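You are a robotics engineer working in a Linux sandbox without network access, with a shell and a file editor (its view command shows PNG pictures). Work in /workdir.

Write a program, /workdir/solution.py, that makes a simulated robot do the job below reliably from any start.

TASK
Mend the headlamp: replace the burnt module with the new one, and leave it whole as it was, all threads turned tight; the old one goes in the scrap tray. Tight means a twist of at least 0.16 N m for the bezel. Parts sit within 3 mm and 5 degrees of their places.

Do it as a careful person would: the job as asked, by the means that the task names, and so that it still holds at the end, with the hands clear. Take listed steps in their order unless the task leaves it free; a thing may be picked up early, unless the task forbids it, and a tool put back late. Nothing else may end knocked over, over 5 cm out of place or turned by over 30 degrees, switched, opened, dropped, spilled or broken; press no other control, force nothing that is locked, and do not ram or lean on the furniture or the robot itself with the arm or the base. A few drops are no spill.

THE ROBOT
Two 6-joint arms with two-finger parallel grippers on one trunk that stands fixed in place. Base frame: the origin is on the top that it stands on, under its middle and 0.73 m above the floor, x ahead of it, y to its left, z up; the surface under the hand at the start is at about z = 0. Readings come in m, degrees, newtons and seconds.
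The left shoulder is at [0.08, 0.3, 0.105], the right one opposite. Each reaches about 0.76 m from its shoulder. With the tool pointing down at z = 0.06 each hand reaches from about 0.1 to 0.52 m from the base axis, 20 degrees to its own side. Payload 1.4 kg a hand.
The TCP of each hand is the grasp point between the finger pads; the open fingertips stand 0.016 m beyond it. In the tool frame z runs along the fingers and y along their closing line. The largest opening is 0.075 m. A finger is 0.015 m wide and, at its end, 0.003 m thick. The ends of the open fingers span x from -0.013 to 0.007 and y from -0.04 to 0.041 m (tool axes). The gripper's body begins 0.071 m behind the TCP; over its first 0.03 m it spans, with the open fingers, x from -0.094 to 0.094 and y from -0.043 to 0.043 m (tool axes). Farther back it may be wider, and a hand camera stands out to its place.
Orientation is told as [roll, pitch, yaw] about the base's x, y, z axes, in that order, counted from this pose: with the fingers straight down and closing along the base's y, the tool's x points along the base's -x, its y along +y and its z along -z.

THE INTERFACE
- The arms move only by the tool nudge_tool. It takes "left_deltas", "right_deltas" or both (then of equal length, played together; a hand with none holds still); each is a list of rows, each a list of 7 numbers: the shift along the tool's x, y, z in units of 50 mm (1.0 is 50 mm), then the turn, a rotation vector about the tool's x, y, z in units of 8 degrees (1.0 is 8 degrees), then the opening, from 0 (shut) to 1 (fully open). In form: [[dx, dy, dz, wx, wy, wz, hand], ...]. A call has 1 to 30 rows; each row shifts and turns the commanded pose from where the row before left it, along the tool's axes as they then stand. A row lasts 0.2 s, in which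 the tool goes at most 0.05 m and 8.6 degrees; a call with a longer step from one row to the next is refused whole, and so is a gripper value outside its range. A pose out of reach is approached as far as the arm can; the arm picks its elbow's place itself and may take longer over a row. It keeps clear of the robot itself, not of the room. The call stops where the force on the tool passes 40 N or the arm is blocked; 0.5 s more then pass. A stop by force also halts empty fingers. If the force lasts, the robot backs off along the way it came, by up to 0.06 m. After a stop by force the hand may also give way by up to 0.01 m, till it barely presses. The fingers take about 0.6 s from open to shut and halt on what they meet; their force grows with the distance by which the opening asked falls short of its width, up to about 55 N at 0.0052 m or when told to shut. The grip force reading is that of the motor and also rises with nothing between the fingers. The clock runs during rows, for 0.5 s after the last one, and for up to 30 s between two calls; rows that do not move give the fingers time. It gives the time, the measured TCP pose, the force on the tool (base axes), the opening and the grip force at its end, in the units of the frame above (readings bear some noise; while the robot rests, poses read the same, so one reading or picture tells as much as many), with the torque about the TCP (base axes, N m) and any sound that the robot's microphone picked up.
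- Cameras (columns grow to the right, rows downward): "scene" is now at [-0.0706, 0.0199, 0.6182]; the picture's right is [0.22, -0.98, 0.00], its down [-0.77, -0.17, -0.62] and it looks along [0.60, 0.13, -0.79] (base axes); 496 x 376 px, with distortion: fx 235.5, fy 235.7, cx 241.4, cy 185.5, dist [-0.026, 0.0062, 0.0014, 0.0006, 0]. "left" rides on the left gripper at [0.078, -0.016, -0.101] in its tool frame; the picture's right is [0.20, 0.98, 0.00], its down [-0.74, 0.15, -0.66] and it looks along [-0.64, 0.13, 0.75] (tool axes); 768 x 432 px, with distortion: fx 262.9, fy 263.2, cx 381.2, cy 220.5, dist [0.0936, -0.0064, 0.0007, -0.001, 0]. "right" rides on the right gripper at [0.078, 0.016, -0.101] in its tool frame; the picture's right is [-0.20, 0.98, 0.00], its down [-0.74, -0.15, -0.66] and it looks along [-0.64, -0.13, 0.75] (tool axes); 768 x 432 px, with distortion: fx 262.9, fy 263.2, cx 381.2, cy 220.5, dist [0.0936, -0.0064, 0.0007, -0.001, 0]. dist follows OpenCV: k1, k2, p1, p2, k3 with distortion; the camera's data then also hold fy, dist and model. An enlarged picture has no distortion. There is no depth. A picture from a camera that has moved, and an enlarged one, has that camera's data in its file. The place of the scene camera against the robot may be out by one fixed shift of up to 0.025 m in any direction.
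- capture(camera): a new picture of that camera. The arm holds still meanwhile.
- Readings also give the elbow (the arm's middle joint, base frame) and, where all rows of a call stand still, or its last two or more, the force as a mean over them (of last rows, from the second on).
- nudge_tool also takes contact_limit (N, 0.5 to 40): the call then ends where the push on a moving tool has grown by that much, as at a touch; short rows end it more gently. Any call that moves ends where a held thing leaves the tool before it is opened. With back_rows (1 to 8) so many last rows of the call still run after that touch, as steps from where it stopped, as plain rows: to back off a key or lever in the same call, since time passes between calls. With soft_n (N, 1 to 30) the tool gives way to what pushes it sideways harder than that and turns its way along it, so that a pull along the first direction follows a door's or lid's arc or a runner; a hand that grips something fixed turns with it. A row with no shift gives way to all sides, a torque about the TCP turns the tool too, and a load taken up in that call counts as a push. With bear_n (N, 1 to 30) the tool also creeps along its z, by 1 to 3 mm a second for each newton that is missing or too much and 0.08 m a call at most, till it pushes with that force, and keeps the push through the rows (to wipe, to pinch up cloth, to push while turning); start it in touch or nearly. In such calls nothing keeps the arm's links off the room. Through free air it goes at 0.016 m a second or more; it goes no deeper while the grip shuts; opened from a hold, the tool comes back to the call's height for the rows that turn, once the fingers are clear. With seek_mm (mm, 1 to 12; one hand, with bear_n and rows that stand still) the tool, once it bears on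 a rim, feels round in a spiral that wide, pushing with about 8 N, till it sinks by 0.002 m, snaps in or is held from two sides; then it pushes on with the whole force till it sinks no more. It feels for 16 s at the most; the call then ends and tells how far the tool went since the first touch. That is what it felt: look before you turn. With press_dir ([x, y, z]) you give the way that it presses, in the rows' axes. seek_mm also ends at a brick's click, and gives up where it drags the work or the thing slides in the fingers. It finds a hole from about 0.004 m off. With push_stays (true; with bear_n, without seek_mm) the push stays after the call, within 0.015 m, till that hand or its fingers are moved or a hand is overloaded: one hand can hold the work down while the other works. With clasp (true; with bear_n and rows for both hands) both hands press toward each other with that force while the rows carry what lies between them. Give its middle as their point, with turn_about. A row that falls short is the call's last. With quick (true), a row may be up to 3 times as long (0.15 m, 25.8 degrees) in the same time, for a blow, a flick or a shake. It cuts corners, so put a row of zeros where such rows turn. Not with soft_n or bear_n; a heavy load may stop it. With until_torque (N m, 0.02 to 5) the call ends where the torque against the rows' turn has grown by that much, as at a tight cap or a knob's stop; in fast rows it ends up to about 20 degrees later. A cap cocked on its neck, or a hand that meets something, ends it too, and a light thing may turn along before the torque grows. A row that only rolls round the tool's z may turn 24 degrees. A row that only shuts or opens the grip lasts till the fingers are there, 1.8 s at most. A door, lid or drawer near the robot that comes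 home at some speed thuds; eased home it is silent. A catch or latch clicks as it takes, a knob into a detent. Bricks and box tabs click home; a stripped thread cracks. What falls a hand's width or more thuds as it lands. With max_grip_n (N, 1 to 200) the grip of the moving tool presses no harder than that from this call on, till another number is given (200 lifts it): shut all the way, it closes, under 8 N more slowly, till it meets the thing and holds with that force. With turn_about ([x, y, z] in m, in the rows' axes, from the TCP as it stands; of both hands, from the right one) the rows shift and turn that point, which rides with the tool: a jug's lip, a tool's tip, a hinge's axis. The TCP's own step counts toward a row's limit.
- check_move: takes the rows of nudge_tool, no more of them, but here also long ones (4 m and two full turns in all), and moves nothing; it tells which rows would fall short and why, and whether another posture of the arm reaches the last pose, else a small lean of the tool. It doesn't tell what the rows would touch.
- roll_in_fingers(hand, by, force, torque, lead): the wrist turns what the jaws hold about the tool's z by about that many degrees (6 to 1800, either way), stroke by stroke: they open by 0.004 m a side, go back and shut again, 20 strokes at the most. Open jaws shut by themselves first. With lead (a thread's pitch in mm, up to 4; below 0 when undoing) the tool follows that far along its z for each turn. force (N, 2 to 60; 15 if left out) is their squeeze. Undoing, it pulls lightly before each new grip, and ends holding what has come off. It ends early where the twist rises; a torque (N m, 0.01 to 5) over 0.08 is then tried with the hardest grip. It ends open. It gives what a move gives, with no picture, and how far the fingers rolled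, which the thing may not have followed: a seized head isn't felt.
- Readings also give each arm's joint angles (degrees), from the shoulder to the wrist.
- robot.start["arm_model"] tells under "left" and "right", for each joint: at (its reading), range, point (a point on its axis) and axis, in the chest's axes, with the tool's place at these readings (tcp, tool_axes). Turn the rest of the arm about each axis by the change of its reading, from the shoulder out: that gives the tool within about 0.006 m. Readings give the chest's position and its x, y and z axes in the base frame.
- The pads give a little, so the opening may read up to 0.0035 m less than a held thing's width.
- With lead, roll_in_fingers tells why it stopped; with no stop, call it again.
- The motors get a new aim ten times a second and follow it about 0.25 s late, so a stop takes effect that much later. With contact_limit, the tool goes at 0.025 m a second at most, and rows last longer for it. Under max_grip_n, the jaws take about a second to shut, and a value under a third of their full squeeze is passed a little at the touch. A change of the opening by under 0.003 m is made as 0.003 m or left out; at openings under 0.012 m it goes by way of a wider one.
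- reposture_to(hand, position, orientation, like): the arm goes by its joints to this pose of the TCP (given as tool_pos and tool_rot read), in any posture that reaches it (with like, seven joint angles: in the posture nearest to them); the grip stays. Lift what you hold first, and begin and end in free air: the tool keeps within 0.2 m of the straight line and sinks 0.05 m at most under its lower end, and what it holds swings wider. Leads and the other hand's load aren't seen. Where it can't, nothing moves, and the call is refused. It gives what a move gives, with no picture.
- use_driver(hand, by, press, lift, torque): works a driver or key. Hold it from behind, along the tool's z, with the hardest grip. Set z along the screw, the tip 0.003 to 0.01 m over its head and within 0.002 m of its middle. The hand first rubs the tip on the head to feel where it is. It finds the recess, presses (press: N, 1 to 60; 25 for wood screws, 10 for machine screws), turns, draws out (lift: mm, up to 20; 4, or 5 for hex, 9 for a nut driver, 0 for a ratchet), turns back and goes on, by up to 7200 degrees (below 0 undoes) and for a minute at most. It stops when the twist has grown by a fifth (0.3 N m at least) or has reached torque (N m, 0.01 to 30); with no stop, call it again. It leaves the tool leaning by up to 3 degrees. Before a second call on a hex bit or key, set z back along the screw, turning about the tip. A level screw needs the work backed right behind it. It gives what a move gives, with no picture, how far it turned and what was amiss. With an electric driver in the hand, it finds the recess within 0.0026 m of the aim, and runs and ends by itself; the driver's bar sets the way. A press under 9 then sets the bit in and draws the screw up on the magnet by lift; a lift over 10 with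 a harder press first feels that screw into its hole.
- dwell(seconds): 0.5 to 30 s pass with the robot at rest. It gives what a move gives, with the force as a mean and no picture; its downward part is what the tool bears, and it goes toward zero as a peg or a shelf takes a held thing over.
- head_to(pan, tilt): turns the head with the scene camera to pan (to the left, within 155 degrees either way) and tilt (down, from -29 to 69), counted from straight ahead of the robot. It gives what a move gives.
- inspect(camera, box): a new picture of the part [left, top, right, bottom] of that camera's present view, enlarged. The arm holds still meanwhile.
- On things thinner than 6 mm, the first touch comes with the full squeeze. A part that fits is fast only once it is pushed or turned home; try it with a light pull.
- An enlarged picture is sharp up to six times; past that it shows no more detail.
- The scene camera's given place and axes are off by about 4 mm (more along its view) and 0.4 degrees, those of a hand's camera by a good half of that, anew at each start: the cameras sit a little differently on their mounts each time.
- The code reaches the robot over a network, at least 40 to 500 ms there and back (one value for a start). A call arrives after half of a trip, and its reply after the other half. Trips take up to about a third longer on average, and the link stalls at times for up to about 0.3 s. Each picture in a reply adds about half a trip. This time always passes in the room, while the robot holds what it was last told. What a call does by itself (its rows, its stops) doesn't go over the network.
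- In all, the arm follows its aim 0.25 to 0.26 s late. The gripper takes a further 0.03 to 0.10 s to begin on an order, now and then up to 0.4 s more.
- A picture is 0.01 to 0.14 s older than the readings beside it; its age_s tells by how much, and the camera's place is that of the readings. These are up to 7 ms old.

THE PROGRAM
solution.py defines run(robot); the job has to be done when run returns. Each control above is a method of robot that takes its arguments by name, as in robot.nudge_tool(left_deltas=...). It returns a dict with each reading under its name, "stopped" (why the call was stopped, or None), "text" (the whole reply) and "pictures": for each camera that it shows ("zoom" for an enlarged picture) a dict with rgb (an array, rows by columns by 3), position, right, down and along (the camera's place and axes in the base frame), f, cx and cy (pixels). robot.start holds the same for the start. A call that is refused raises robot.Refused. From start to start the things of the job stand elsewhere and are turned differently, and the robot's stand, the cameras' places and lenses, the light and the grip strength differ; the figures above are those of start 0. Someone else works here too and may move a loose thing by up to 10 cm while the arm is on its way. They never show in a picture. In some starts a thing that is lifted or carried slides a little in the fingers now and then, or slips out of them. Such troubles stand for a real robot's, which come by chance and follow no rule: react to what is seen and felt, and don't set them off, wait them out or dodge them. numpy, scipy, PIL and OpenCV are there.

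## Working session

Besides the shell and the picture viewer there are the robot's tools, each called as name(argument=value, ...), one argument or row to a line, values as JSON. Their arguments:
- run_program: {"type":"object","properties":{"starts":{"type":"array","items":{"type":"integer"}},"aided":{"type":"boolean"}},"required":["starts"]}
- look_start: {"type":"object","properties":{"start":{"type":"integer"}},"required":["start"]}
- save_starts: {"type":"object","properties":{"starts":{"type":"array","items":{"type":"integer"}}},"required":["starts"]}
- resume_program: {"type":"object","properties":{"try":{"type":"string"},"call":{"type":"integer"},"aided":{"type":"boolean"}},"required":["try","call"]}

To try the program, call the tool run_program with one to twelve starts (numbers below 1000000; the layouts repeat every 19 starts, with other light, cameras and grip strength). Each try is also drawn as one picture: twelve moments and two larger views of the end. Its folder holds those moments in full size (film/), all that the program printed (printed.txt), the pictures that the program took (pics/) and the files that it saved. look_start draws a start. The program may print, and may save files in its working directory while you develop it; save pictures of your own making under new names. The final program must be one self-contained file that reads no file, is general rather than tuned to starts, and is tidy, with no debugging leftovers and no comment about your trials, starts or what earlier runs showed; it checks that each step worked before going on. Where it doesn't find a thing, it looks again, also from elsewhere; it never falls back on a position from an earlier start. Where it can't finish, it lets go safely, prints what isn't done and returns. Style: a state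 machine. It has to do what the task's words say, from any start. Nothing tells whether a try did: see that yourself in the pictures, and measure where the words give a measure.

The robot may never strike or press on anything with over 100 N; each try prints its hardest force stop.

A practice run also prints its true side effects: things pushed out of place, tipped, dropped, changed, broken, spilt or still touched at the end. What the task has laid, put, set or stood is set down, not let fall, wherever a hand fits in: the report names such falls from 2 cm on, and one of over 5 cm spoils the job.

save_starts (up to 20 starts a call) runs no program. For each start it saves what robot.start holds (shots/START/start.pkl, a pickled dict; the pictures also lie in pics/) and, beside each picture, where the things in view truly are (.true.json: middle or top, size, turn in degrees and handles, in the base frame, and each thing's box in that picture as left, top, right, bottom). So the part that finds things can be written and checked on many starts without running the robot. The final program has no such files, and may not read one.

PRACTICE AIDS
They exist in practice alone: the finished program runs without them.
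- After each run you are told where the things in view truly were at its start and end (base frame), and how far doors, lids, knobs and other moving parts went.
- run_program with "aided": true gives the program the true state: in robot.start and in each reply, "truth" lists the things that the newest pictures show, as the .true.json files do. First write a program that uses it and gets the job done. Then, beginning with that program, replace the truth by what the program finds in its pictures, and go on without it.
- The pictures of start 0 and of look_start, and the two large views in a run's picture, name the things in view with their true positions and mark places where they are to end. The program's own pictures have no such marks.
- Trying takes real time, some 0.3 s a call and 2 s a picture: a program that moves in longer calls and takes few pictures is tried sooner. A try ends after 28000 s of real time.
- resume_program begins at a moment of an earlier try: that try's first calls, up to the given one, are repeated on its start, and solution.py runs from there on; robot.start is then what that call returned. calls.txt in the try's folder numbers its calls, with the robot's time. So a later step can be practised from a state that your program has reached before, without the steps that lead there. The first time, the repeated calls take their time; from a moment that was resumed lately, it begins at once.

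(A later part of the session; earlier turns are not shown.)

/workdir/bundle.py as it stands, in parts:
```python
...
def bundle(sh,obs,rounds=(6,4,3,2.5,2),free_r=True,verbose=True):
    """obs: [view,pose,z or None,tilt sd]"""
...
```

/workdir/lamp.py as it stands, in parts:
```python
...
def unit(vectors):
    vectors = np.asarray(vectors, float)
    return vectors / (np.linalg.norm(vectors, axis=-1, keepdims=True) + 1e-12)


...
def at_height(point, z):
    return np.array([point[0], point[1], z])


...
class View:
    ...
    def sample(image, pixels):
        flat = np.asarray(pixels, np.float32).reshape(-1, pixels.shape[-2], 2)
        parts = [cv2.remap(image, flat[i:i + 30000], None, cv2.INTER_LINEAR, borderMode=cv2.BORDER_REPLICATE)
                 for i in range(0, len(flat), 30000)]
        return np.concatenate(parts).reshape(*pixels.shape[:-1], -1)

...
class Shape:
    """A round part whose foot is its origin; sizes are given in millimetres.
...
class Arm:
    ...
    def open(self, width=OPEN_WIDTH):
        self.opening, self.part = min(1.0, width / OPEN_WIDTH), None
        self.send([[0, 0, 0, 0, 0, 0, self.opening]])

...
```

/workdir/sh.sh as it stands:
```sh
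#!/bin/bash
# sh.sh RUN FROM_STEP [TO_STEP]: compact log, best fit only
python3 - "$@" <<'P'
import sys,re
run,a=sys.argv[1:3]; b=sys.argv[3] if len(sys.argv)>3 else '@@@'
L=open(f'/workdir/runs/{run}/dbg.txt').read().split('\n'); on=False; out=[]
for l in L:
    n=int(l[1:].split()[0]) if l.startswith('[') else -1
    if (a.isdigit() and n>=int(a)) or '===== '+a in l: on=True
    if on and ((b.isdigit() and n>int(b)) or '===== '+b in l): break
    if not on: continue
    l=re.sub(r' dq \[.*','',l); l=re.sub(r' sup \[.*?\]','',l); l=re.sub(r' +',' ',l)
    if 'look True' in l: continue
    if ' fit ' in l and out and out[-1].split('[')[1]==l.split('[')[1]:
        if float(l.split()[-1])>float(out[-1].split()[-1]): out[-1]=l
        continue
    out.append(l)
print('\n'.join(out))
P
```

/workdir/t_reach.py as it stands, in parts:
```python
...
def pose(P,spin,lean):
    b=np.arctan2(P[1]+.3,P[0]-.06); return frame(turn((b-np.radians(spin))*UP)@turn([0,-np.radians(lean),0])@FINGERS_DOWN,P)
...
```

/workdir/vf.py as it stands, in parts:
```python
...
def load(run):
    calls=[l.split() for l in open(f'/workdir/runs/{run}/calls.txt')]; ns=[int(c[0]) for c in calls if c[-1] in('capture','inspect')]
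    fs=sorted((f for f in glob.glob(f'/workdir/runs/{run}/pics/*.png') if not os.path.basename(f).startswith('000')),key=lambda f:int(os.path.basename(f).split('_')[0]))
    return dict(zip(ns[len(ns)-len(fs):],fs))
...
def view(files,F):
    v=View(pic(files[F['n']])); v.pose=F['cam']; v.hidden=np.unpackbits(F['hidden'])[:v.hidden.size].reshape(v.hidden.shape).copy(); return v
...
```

```bash
cd /workdir; for s in 2 3; do ./sh.sh 021_start$s UNSCREW PARK_OPTICS | grep -E "TRUTH (bezel|headl)|spin -100|NOTE|=====" | grep -v "open\|shake" | cut -c1-130; done; grep -h NOTE runs/021*/dbg.txt | cut -c1-200; ./sh.sh 021_start3 362 | grep -v TRUTH| cut -c1-130
```

```text
[18 27s] ===== UNSCREW
[34 55s] TRUTH bezel [319.0 0.0 44.0] tilt 1 yaw 104.0
[34 55s] TRUTH headlamp body [319.0 0.0 12.0] tilt 1 yaw -89.0
[35 56s] move r foot [320.0 1.7 44.0] tilt 0.9 spin -100 err [-0.0 2.5 1.1] F [3.2, 4.6, 1.5] tw -0.04 w 0.0456
[36 56s] TRUTH bezel [320.0 0.0 44.0] tilt 0 yaw 110.0
[36 56s] TRUTH headlamp body [319.0 0.0 12.0] tilt 0 yaw -89.0
[46 79s] TRUTH bezel [319.0 0.0 45.0] tilt 1 yaw -56.0
[46 79s] TRUTH headlamp body [319.0 0.0 12.0] tilt 1 yaw -89.0
[47 80s] move r foot [319.9 1.3 46.9] tilt 0.7 spin -100 err [-0.1 2.1 3.2] F [1.1, 3.5, 1.6] tw -0.04 w 0.046
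[48 80s] TRUTH bezel [320.0 0.0 45.0] tilt 0 yaw -49.0
[48 80s] TRUTH headlamp body [319.0 0.0 12.0] tilt 0 yaw -89.0
[55 100s] TRUTH bezel [319.0 0.0 45.0] tilt 1 yaw 144.0
[55 100s] TRUTH headlamp body [319.0 0.0 12.0] tilt 1 yaw -89.0
[56 101s] move r foot [320.7 1.4 47.3] tilt 0.8 spin -100 err [0.7 2.4 2.8] F [2.5, 4.6, 1.5] tw -0.09 w 0.046
[57 102s] TRUTH bezel [320.0 0.0 46.0] tilt 0 yaw 150.0
[57 102s] TRUTH headlamp body [319.0 0.0 12.0] tilt 0 yaw -89.0
[64 121s] TRUTH bezel [319.0 0.0 46.0] tilt 1 yaw -16.0
[64 121s] TRUTH headlamp body [319.0 0.0 12.0] tilt 1 yaw -89.0
[65 122s] move r foot [319.2 2.2 47.8] tilt 0.9 spin -100 err [-0.5 3.2 2.8] F [0.8, 4.2, 1.7] tw -0.03 w 0.046
[66 123s] TRUTH bezel [320.0 0.0 46.0] tilt 0 yaw -10.0
[66 123s] TRUTH headlamp body [319.0 0.0 12.0] tilt 0 yaw -89.0
[73 142s] TRUTH bezel [319.0 0.0 47.0] tilt 1 yaw -176.0
[73 142s] TRUTH headlamp body [319.0 0.0 12.0] tilt 1 yaw -89.0
[74 143s] move r foot [319.6 2.1 48.5] tilt 0.9 spin -100 err [-0.2 3.4 2.7] F [2.3, 4.8, 0.4] tw -0.08 w 0.046
[75 144s] TRUTH bezel [320.0 0.0 47.0] tilt 0 yaw -170.0
[75 144s] TRUTH headlamp body [319.0 0.0 12.0] tilt 0 yaw -89.0
[85 166s] TRUTH bezel [320.0 -1.0 47.0] tilt 1 yaw 23.0
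[86 167s] move r foot [319.8 1.8 49.4] tilt 0.8 spin -100 err [-0.2 2.4 2.4] F [0.8, 2.8, -0.4] tw -0.01 w 0.0456
[87 168s] TRUTH bezel [320.0 0.0 48.0] tilt 0 yaw 30.0
[87 168s] ===== PARK_BEZEL
[88 170s] move r foot [318.0 -0.5 96.8] tilt 0.2 spin -100 err [-0.9 -0.7 1.2] F [-1.7, -2.5, -1.7] tw 0.01 w 0.0745
[104 196s] TRUTH bezel [320.0 0.0 96.0] tilt 0 yaw 30.0
[106 196s] TRUTH bezel [320.0 0.0 95.0] tilt 0 yaw 30.0
[107 198s] TRUTH bezel [244.0 117.0 96.0] tilt 0 yaw 34.0
[108 200s] TRUTH bezel [244.0 119.0 22.0] tilt 0 yaw 34.0
[111 201s] TRUTH bezel [245.0 120.0 16.0] tilt 0 yaw 35.0
[112 203s] TRUTH bezel [244.0 120.0 12.0] tilt 0 yaw 35.0
[17 30s] ===== UNSCREW
[32 58s] TRUTH bezel [270.0 -50.0 44.0] tilt 0 yaw 103.0
[33 58s] move r foot [269.6 -49.4 44.7] tilt 0.5 spin -100 err [-0.4 0.3 1.7] F [1.1, 3.2, 2.6] tw -0.06 w 0.0462
[44 83s] TRUTH bezel [270.0 -50.0 45.0] tilt 0 yaw -58.0
[45 84s] move r foot [268.3 -48.5 46.2] tilt 0.8 spin -100 err [-1.6 1.4 2.4] F [0.8, 3.8, 3.9] tw -0.07 w 0.0462
[54 107s] move r foot [269.1 -48.9 46.3] tilt 0.7 spin -100 err [-0.8 1.3 1.7] F [1.1, 2.7, 2.4] tw -0.08 w 0.0459
[55 108s] TRUTH bezel [270.0 -50.0 46.0] tilt 0 yaw 148.0
[63 129s] move r foot [268.9 -48.8 46.7] tilt 0.6 spin -100 err [-0.7 1.4 1.4] F [1.0, 1.4, 0.7] tw -0.06 w 0.0459
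[71 150s] TRUTH bezel [270.0 -50.0 47.0] tilt 0 yaw -180.0
[72 151s] move r foot [269.5 -49.1 48.9] tilt 0.6 spin -100 err [-0.4 1.4 2.9] F [1.6, 4.7, 2.8] tw -0.09 w 0.0455
[80 172s] TRUTH bezel [271.0 -50.0 47.0] tilt 1 yaw 20.0
[81 173s] TRUTH bezel [271.0 -51.0 47.0] tilt 1 yaw 26.0
[81 173s] move r foot [269.1 -49.2 48.1] tilt 0.8 spin -100 err [-0.8 1.7 1.6] F [1.1, 2.1, 1.8] tw -0.04 w 0.0455
[82 174s] TRUTH bezel [271.0 -50.0 48.0] tilt 0 yaw 27.0
[82 174s] ===== PARK_BEZEL
[83 177s] move r foot [268.1 -49.4 94.3] tilt 0.6 spin -100 err [-0.2 0.6 -0.9] F [-0.1, -1.4, -2.1] tw -0.01 w 0.0749
[96 195s] TRUTH bezel [271.0 -50.0 47.0] tilt 0 yaw 26.0
[96 195s] TRUTH headlamp body [270.0 -50.0 12.0] tilt 0 yaw -90.0
[97 196s] TRUTH bezel [272.0 -48.0 94.0] tilt 0 yaw 26.0
[100 199s] TRUTH bezel [ 192.0 -169.0 95.0] tilt 1 yaw -7.0
[101 201s] TRUTH bezel [ 191.0 -170.0 23.0] tilt 0 yaw -7.0
[104 203s] TRUTH bezel [ 192.0 -171.0 17.0] tilt 0 yaw -7.0
[105 204s] TRUTH bezel [ 193.0 -170.0 12.0] tilt 0 yaw -7.0
[363 561s] fit bezel [268.6 -48.6 42.9] tilt [ 0.2 -0.1] share 0.61
[364 565s] shake r foot [269.5 -48.8 42.6] tilt 0.1 spin -100 err [ 1.0 -0.2 -0.4] F [0.9, 0.7, 0.1] tw -0.03 w 0.0749
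[366 565s] fit bezel [268.7 -48.8 42.9] tilt [ 0.2 -0.1] share 0.60
[367 568s] close r foot [269.0 -49.5 42.6] tilt 0.3 spin -100 err [ 0.9 -0.9 -0.4] F [0.8, 0.9, -0.1] tw 0.03 w 0.0462 22.2
[368 570s] move r foot [269.2 -50.1 42.5] tilt 0.3 spin -80 err [ 0.6 -1.1 -0.3] F [-0.1, -2.3, -0.5] tw 0.06 w 0.0462
[369 572s] move r foot [269.4 -50.2 42.5] tilt 0.5 spin -60 err [ 0.6 -1.2 -0.3] F [-0.7, 0.5, 1.8] tw 0.05 w 0.0462
[370 573s] move r foot [269.1 -50.1 42.5] tilt 0.6 spin -40 err [ 0.3 -1.0 -0.2] F [-0.9, -2.5, 0.1] tw 0.11 w 0.0462
[371 574s] move r foot [269.0 -50.3 42.4] tilt 0.6 spin -20 err [ 0.4 -1.2 -0.2] F [-2.1, -3.8, -0.4] tw 0.34 w 0.0462
[372 576s] move r foot [269.4 -49.8 42.5] tilt 0.6 spin -18 err [ 0.6 -0.6 -0.1] F [-0.6, -0.4, -0.3] tw 0.32 w 0.0462
[373 576s] move r foot [269.2 -50.1 42.3] tilt 0.9 spin -16 err [ 0.6 -0.8 -0.3] F [-1.3, -2.5, -0.1] tw 0.28 w 0.0462
[374 577s] move r foot [269.5 -49.8 42.4] tilt 0.6 spin -14 err [ 0.8 -0.7 -0.2] F [0.9, 1.2, 1.2] tw 0.32 w 0.0462
[375 578s] move r foot [269.4 -49.9 42.4] tilt 0.7 spin -12 err [ 0.7 -0.8 -0.2] F [-0.6, 0.4, -0.2] tw 0.43 w 0.0462
[376 579s] open r foot [267.9 -49.1 42.2] tilt 0.6 spin -12 err [-0.6 -0.0 -0.4] F [-0.8, -0.4, -0.4] tw 0.06 w 0.0749 0.1
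[377 581s] move r foot [267.9 -48.8 91.6] tilt 0.1 spin -12 err [-0.1 0.4 0.1] F [-1.6, -3.3, -1.5] tw -0.01 w 0.0749
[378 585s] move r foot [ 316.3 -392.8 149.7] tilt 0.4 spin 0 err [ 0.6 1.4 -0.3] F [-2.4, 1.2, -1.5] tw 0.02 w 0.0749
[378 585s] END real 1007
```

```bash
cd /workdir; cat > t_var.py <<'E'
from vf import *
np.set_printoptions(suppress=True,linewidth=200,precision=2,floatmode='fixed')
def cases(name,pred,runs=None):
    for run in runs or [r for r in sorted(os.listdir('runs')) if r[:3]>='021']:
        files=load(run); Fs=pickle.load(open(f'runs/{run}/fits.pkl','rb')); best={}
        for F in Fs:
            if F['zoom'] and F['name']==name and pred(F) and F['share']>best.get(F['n'],{'share':0})['share']: best[F['n']]=F
        for n,F in best.items(): yield run,F,view(files,F)
if __name__=='__main__':
    C=list(cases('bezel',lambda F:F['rise']<.003 and F['pose'][2,3]>.03))[::2]
    R=BEZEL.rings
    for tag,rings in [('now',R)]+[(f'lip{h}',[R[0],R[1],(14.55,h,'far',DARKER),R[3]]) for h in (44.5,45,45.5,46,46.5)]:
        S=Shape('b',23.6,48.6,rings,BEZEL.walls); E=[]
        for run,F,v in C:
            p,sh=S.fit(v,F['pose'],F['expected'],F['tilt'],F['rise']); t=np.array(F['truth']['bezel'][:3])-F['Bc']
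            u=unit(at_height(v.pose[:3,3]-t,0)); e=(p[:3,3]-t)*1000
            E.append([e@u,e@np.cross(UP,u),e[2],np.degrees(p[:3,2]@u),sh])
        print(tag,np.mean(E,0),np.std(E,0),np.min(E,0)[-1])
E
python3 t_var.py
```

```text
now [-1.04  0.10 -0.42  0.27  0.67] [0.72 0.48 0.33 0.14 0.09] 0.5308641975308642
lip44.5 [-0.98  0.10 -0.39  0.26  0.58] [0.80 0.49 0.42 0.15 0.07] 0.48559670781893005
lip45 [-1.05  0.11 -0.43  0.27  0.59] [0.72 0.48 0.33 0.15 0.06] 0.48360655737704916
lip45.5 [-1.02  0.10 -0.39  0.27  0.63] [0.74 0.49 0.35 0.17 0.07] 0.5185185185185185
lip46 [-0.97  0.09 -0.40  0.23  0.71] [0.79 0.48 0.38 0.16 0.09] 0.5122950819672131
lip46.5 [-1.00  0.10 -0.42  0.26  0.63] [0.79 0.49 0.41 0.16 0.07] 0.48360655737704916
```

```bash
cd /workdir; cat bundle.py t_b2.py
```

```text
from t_cal import *
from scipy.optimize import least_squares
import copy
def bundle(sh,obs,rounds=(6,4,3,2.5,2),free_r=True,verbose=True):
    """obs: [view,pose,z or None,tilt sd]"""
    nr=len(sh.rings); nw=len(sh.walls)
    for reach in rounds:
        data=[]
        for v,pose,z,ts in obs:
            pts,ways,r=sh.outline(pose,v.pose[:3,3],14); px,n=v.normals(apply(pose,pts),ways@pose[:3,:3].T); f,cl=v.edges(px,n,reach,r)
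            rad=np.hypot(pts[:,0],pts[:,1])*1000; idx=np.zeros(len(pts),int)
            k=0
            for j,g in enumerate(sh.rings):
                m=len(Shape('',sh.radius*1000,1,[g]).outline(pose,v.pose[:3,3],14)[0]); idx[k:k+m]=j; k+=m
            for j,g in enumerate(sh.walls):
                m=len(Shape('',sh.radius*1000,1,[],[g]).outline(pose,v.pose[:3,3],14)[0]); idx[k:k+m]=nr+j; k+=m
            data.append((pts[cl],ways[cl,1],idx[cl],f[cl],n[cl],np.bincount(idx[v.shows(px)],minlength=nr+nw)))
        K=2*(nr+nw); hfix=[j for j,g in enumerate(sh.rings) if g[1]==0]+list(range(nr,nr+nw))
        def res(x,i):
            v,pose,z,ts=obs[i]; pts,out,idx,f,n,_=data[i]; s=x[:K].reshape(-1,2); p=pose@nudge_frame(x[K:])
            m=np.sum((v.project(apply(p,pts+out*s[idx,:1]+UP*s[idx,1:]))-f)*n,1)
            return m,np.r_[p[:2,2]/ts,x[K+2]*1e3,0 if z is None else (p[2,3]-z)/.0004]
        N=len(obs); x=np.zeros(K+6*N); sc=reach/3
        for it in range(4):
            H=np.zeros((len(x),len(x))); g=np.zeros(len(x))
            for i in range(N):
                ii=np.r_[np.arange(K),K+6*i+np.arange(6)]; y=x[ii]; m,pr=res(y,i); r=np.r_[m,pr]
                Jm=np.stack([(np.concatenate(res(y+1e-6*e,i))-r)/1e-6 for e in np.eye(len(y))],1)
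                w=np.r_[1/(2*sc*(1+(m/sc)**2))**2,np.ones(len(pr))]; H[np.ix_(ii,ii)]+=(Jm.T*w)@Jm; g[ii]+=Jm.T@(w*r)
            P=np.r_[np.tile([1/.001**2,1/.002**2],nr+nw),np.tile([1,1,1,1e4,1e4,1e4],N)]
            for j in hfix: P[2*j+1]=1e14
            x-=np.linalg.solve(H+np.diag(P),g+P*x)
        s=x[:K].reshape(-1,2)*1000
        sh.rings=[(round(float(g[0]+s[j,0]),2),round(float(g[1]+s[j,1]),2) if g[1] else 0,*g[2:]) for j,g in enumerate(sh.rings)]
        sh.walls=[(round(float(g[0]+s[nr+j,0]),2),*g[1:]) for j,g in enumerate(sh.walls)]
        ms=[res(x[np.r_[np.arange(K),K+6*i+np.arange(6)]],i)[0] for i in range(N)]
        for i in range(N): obs[i][1]=obs[i][1]@nudge_frame(x[K+6*i:K+6*i+6])
    idx=np.concatenate([d[2] for d in data]); m=np.concatenate(ms); tot=sum(d[5] for d in data)
    print(sh.name,N,sh.rings,sh.walls); print('   inlier',[round(float(np.sum(abs(m[idx==j])<1)/max(1,tot[j])),2) for j in range(nr+nw)],'mad',[round(float(np.median(abs(m[idx==j]))),2) if (idx==j).any() else None for j in range(nr+nw)])
    if verbose:
        for o in obs: print('     ',o[1][:3,3]*1000,np.degrees(o[1][:2,2]),o[2])
"""recalibrate shapes from runs: python3 t_b2.py run..."""
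from vf import *
from bundle import bundle
O={}
for run in sys.argv[1:]:
    files=load(run); 
    for F in pickle.load(open(f'runs/{run}/fits.pkl','rb')):
        z=F['pose'][2,3]; held=F['tilt']>.05
        if not F['zoom'] or F['share']<.68 or np.linalg.norm(F['cam'][:3,3]-F['pose'][:3,3])>.19: continue
        zz=.043 if F['name'] in('neck','stack') or (F['name']=='new module' and abs(z-.0435)<.0015) else .012 if abs(z-.012)<.002 and not held else None
        O.setdefault(F['name'],[]).append([view(files,F),F['pose'],zz,.05 if held else .008])
for k,obs in O.items():
    if len(obs)>30: obs=[o for o in obs if o[2]][:20]+[o for o in obs if not o[2]][::len(obs)//15]
    bundle(SH[k],obs,rounds=(4,3,2.5),verbose=False); print('   z resid',[round(float((o[1][2,3]-o[2])*1000),1) for o in obs if o[2]])
```

```bash
cd /workdir; cat > t_b2.py <<'E'
"""recalibrate shapes from runs: python3 t_b2.py run..."""
from t_var import *
from bundle import bundle
import random
random.seed(1)
runs=sys.argv[1:] or None
BEZEL.rings=[BEZEL.rings[0],BEZEL.rings[1],BEZEL.rings[2],(14.55,46,'far',DARKER),BEZEL.rings[3]]
for k,S in SH.items():
    obs=[]
    for run,F,v in cases(k,lambda F:F['share']>.58 and np.linalg.norm(F['cam'][:3,3]-F['pose'][:3,3])<.2,runs):
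        z=F['pose'][2,3]; held=F['tilt']>.05
        if k=='burnt module' and held: continue
        zz=.043 if k.startswith('neck') or (k=='new module' and abs(z-.0435)<.0015) else .012 if abs(z-.012)<.002 and not held else .016 if k=='burnt module' else None
        obs.append([v,F['pose'],zz,.05 if held else .008])
    if len(obs)>45: obs=random.sample([o for o in obs if o[2]],min(20,sum(1 for o in obs if o[2])))+random.sample([o for o in obs if not o[2]],min(25,sum(1 for o in obs if not o[2])))
    if not obs: continue
    bundle(S,obs,rounds=(4,3,2.5),verbose=False); print('   z resid',[round(float((o[1][2,3]-o[2])*1000),1) for o in obs if o[2]])
E
python3 t_b2.py | sed 's/array(\[[^]]*\])/./g'
```

```text
neck 19 [(19.01, 0, 'near', .), (17.71, 6.88, 'near', .), (13.6, 6.96, 'all', .)] []
   inlier [0.96, 0.99, 0.76] mad [0.26, 0.19, 0.16]
   z resid [-0.0, 0.2, 0.0, 0.0, -0.0, -0.0, 0.1, 0.0, 0.0, -0.1, -0.0, -0.1, -0.0, -0.0, -0.0, -0.0, -0.0, 0.0, -0.0]
neck's foot 5 [(19.01, 0, 'near', .)] []
   inlier [0.98] mad [0.13]
   z resid [0.0, -0.0, -0.0, 0.0, -0.0]
burnt module 2 [(12.03, 16.34, 'far', .), (12.14, 16.42, 'near', .), (9.6, 17.45, 'all', .), (12.01, 0, 'near', .)] [(12.06, 2, 15, .)]
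   inlier [0.69, 0.92, 0.99, 0.82, 0.67] mad [0.12, 0.15, 0.23, 0.23, 0.09]
   z resid [0.1, -0.1]
new module 16 [(12.11, 16.32, 'far', .), (9.68, 17.39, 'all', .), (12.12, 0, 'near', .)] [(12.15, 2, 15, .)]
   inlier [0.89, 1.0, 0.76, 0.88] mad [0.28, 0.11, 0.2, 0.34]
   z resid [-0.3, 0.5, 0.4, 0.1, 0.1, -0.6, 0.2, 0.0, 0.0]
reflector and lens 35 [(17.66, 32.33, 'all', .), (17.78, 23.45, 'near', .), (17.63, 0, 'near', .)] [(17.71, 2, 22, .)]
   inlier [0.91, 0.78, 0.98, 0.81] mad [0.26, 0.49, 0.23, 0.3]
   z resid [0.3, 0.1, 0.2, 0.0, -0.4, 0.0, -0.2]
bezel 27 [(23.61, 0, 'near', .), (14.7, 48.8, 'near', .), (14.59, 48.78, 'far', .), (14.68, 45.88, 'far', .), (22.25, 48.63, 'far', .)] [(23.66, 3, 40, .)]
   inlier [0.64, 1.0, 0.5, 0.64, 0.82, 0.51] mad [0.17, 0.06, 0.32, 0.22, 0.2, 0.34]
   z resid [0.0, 0.0]
```

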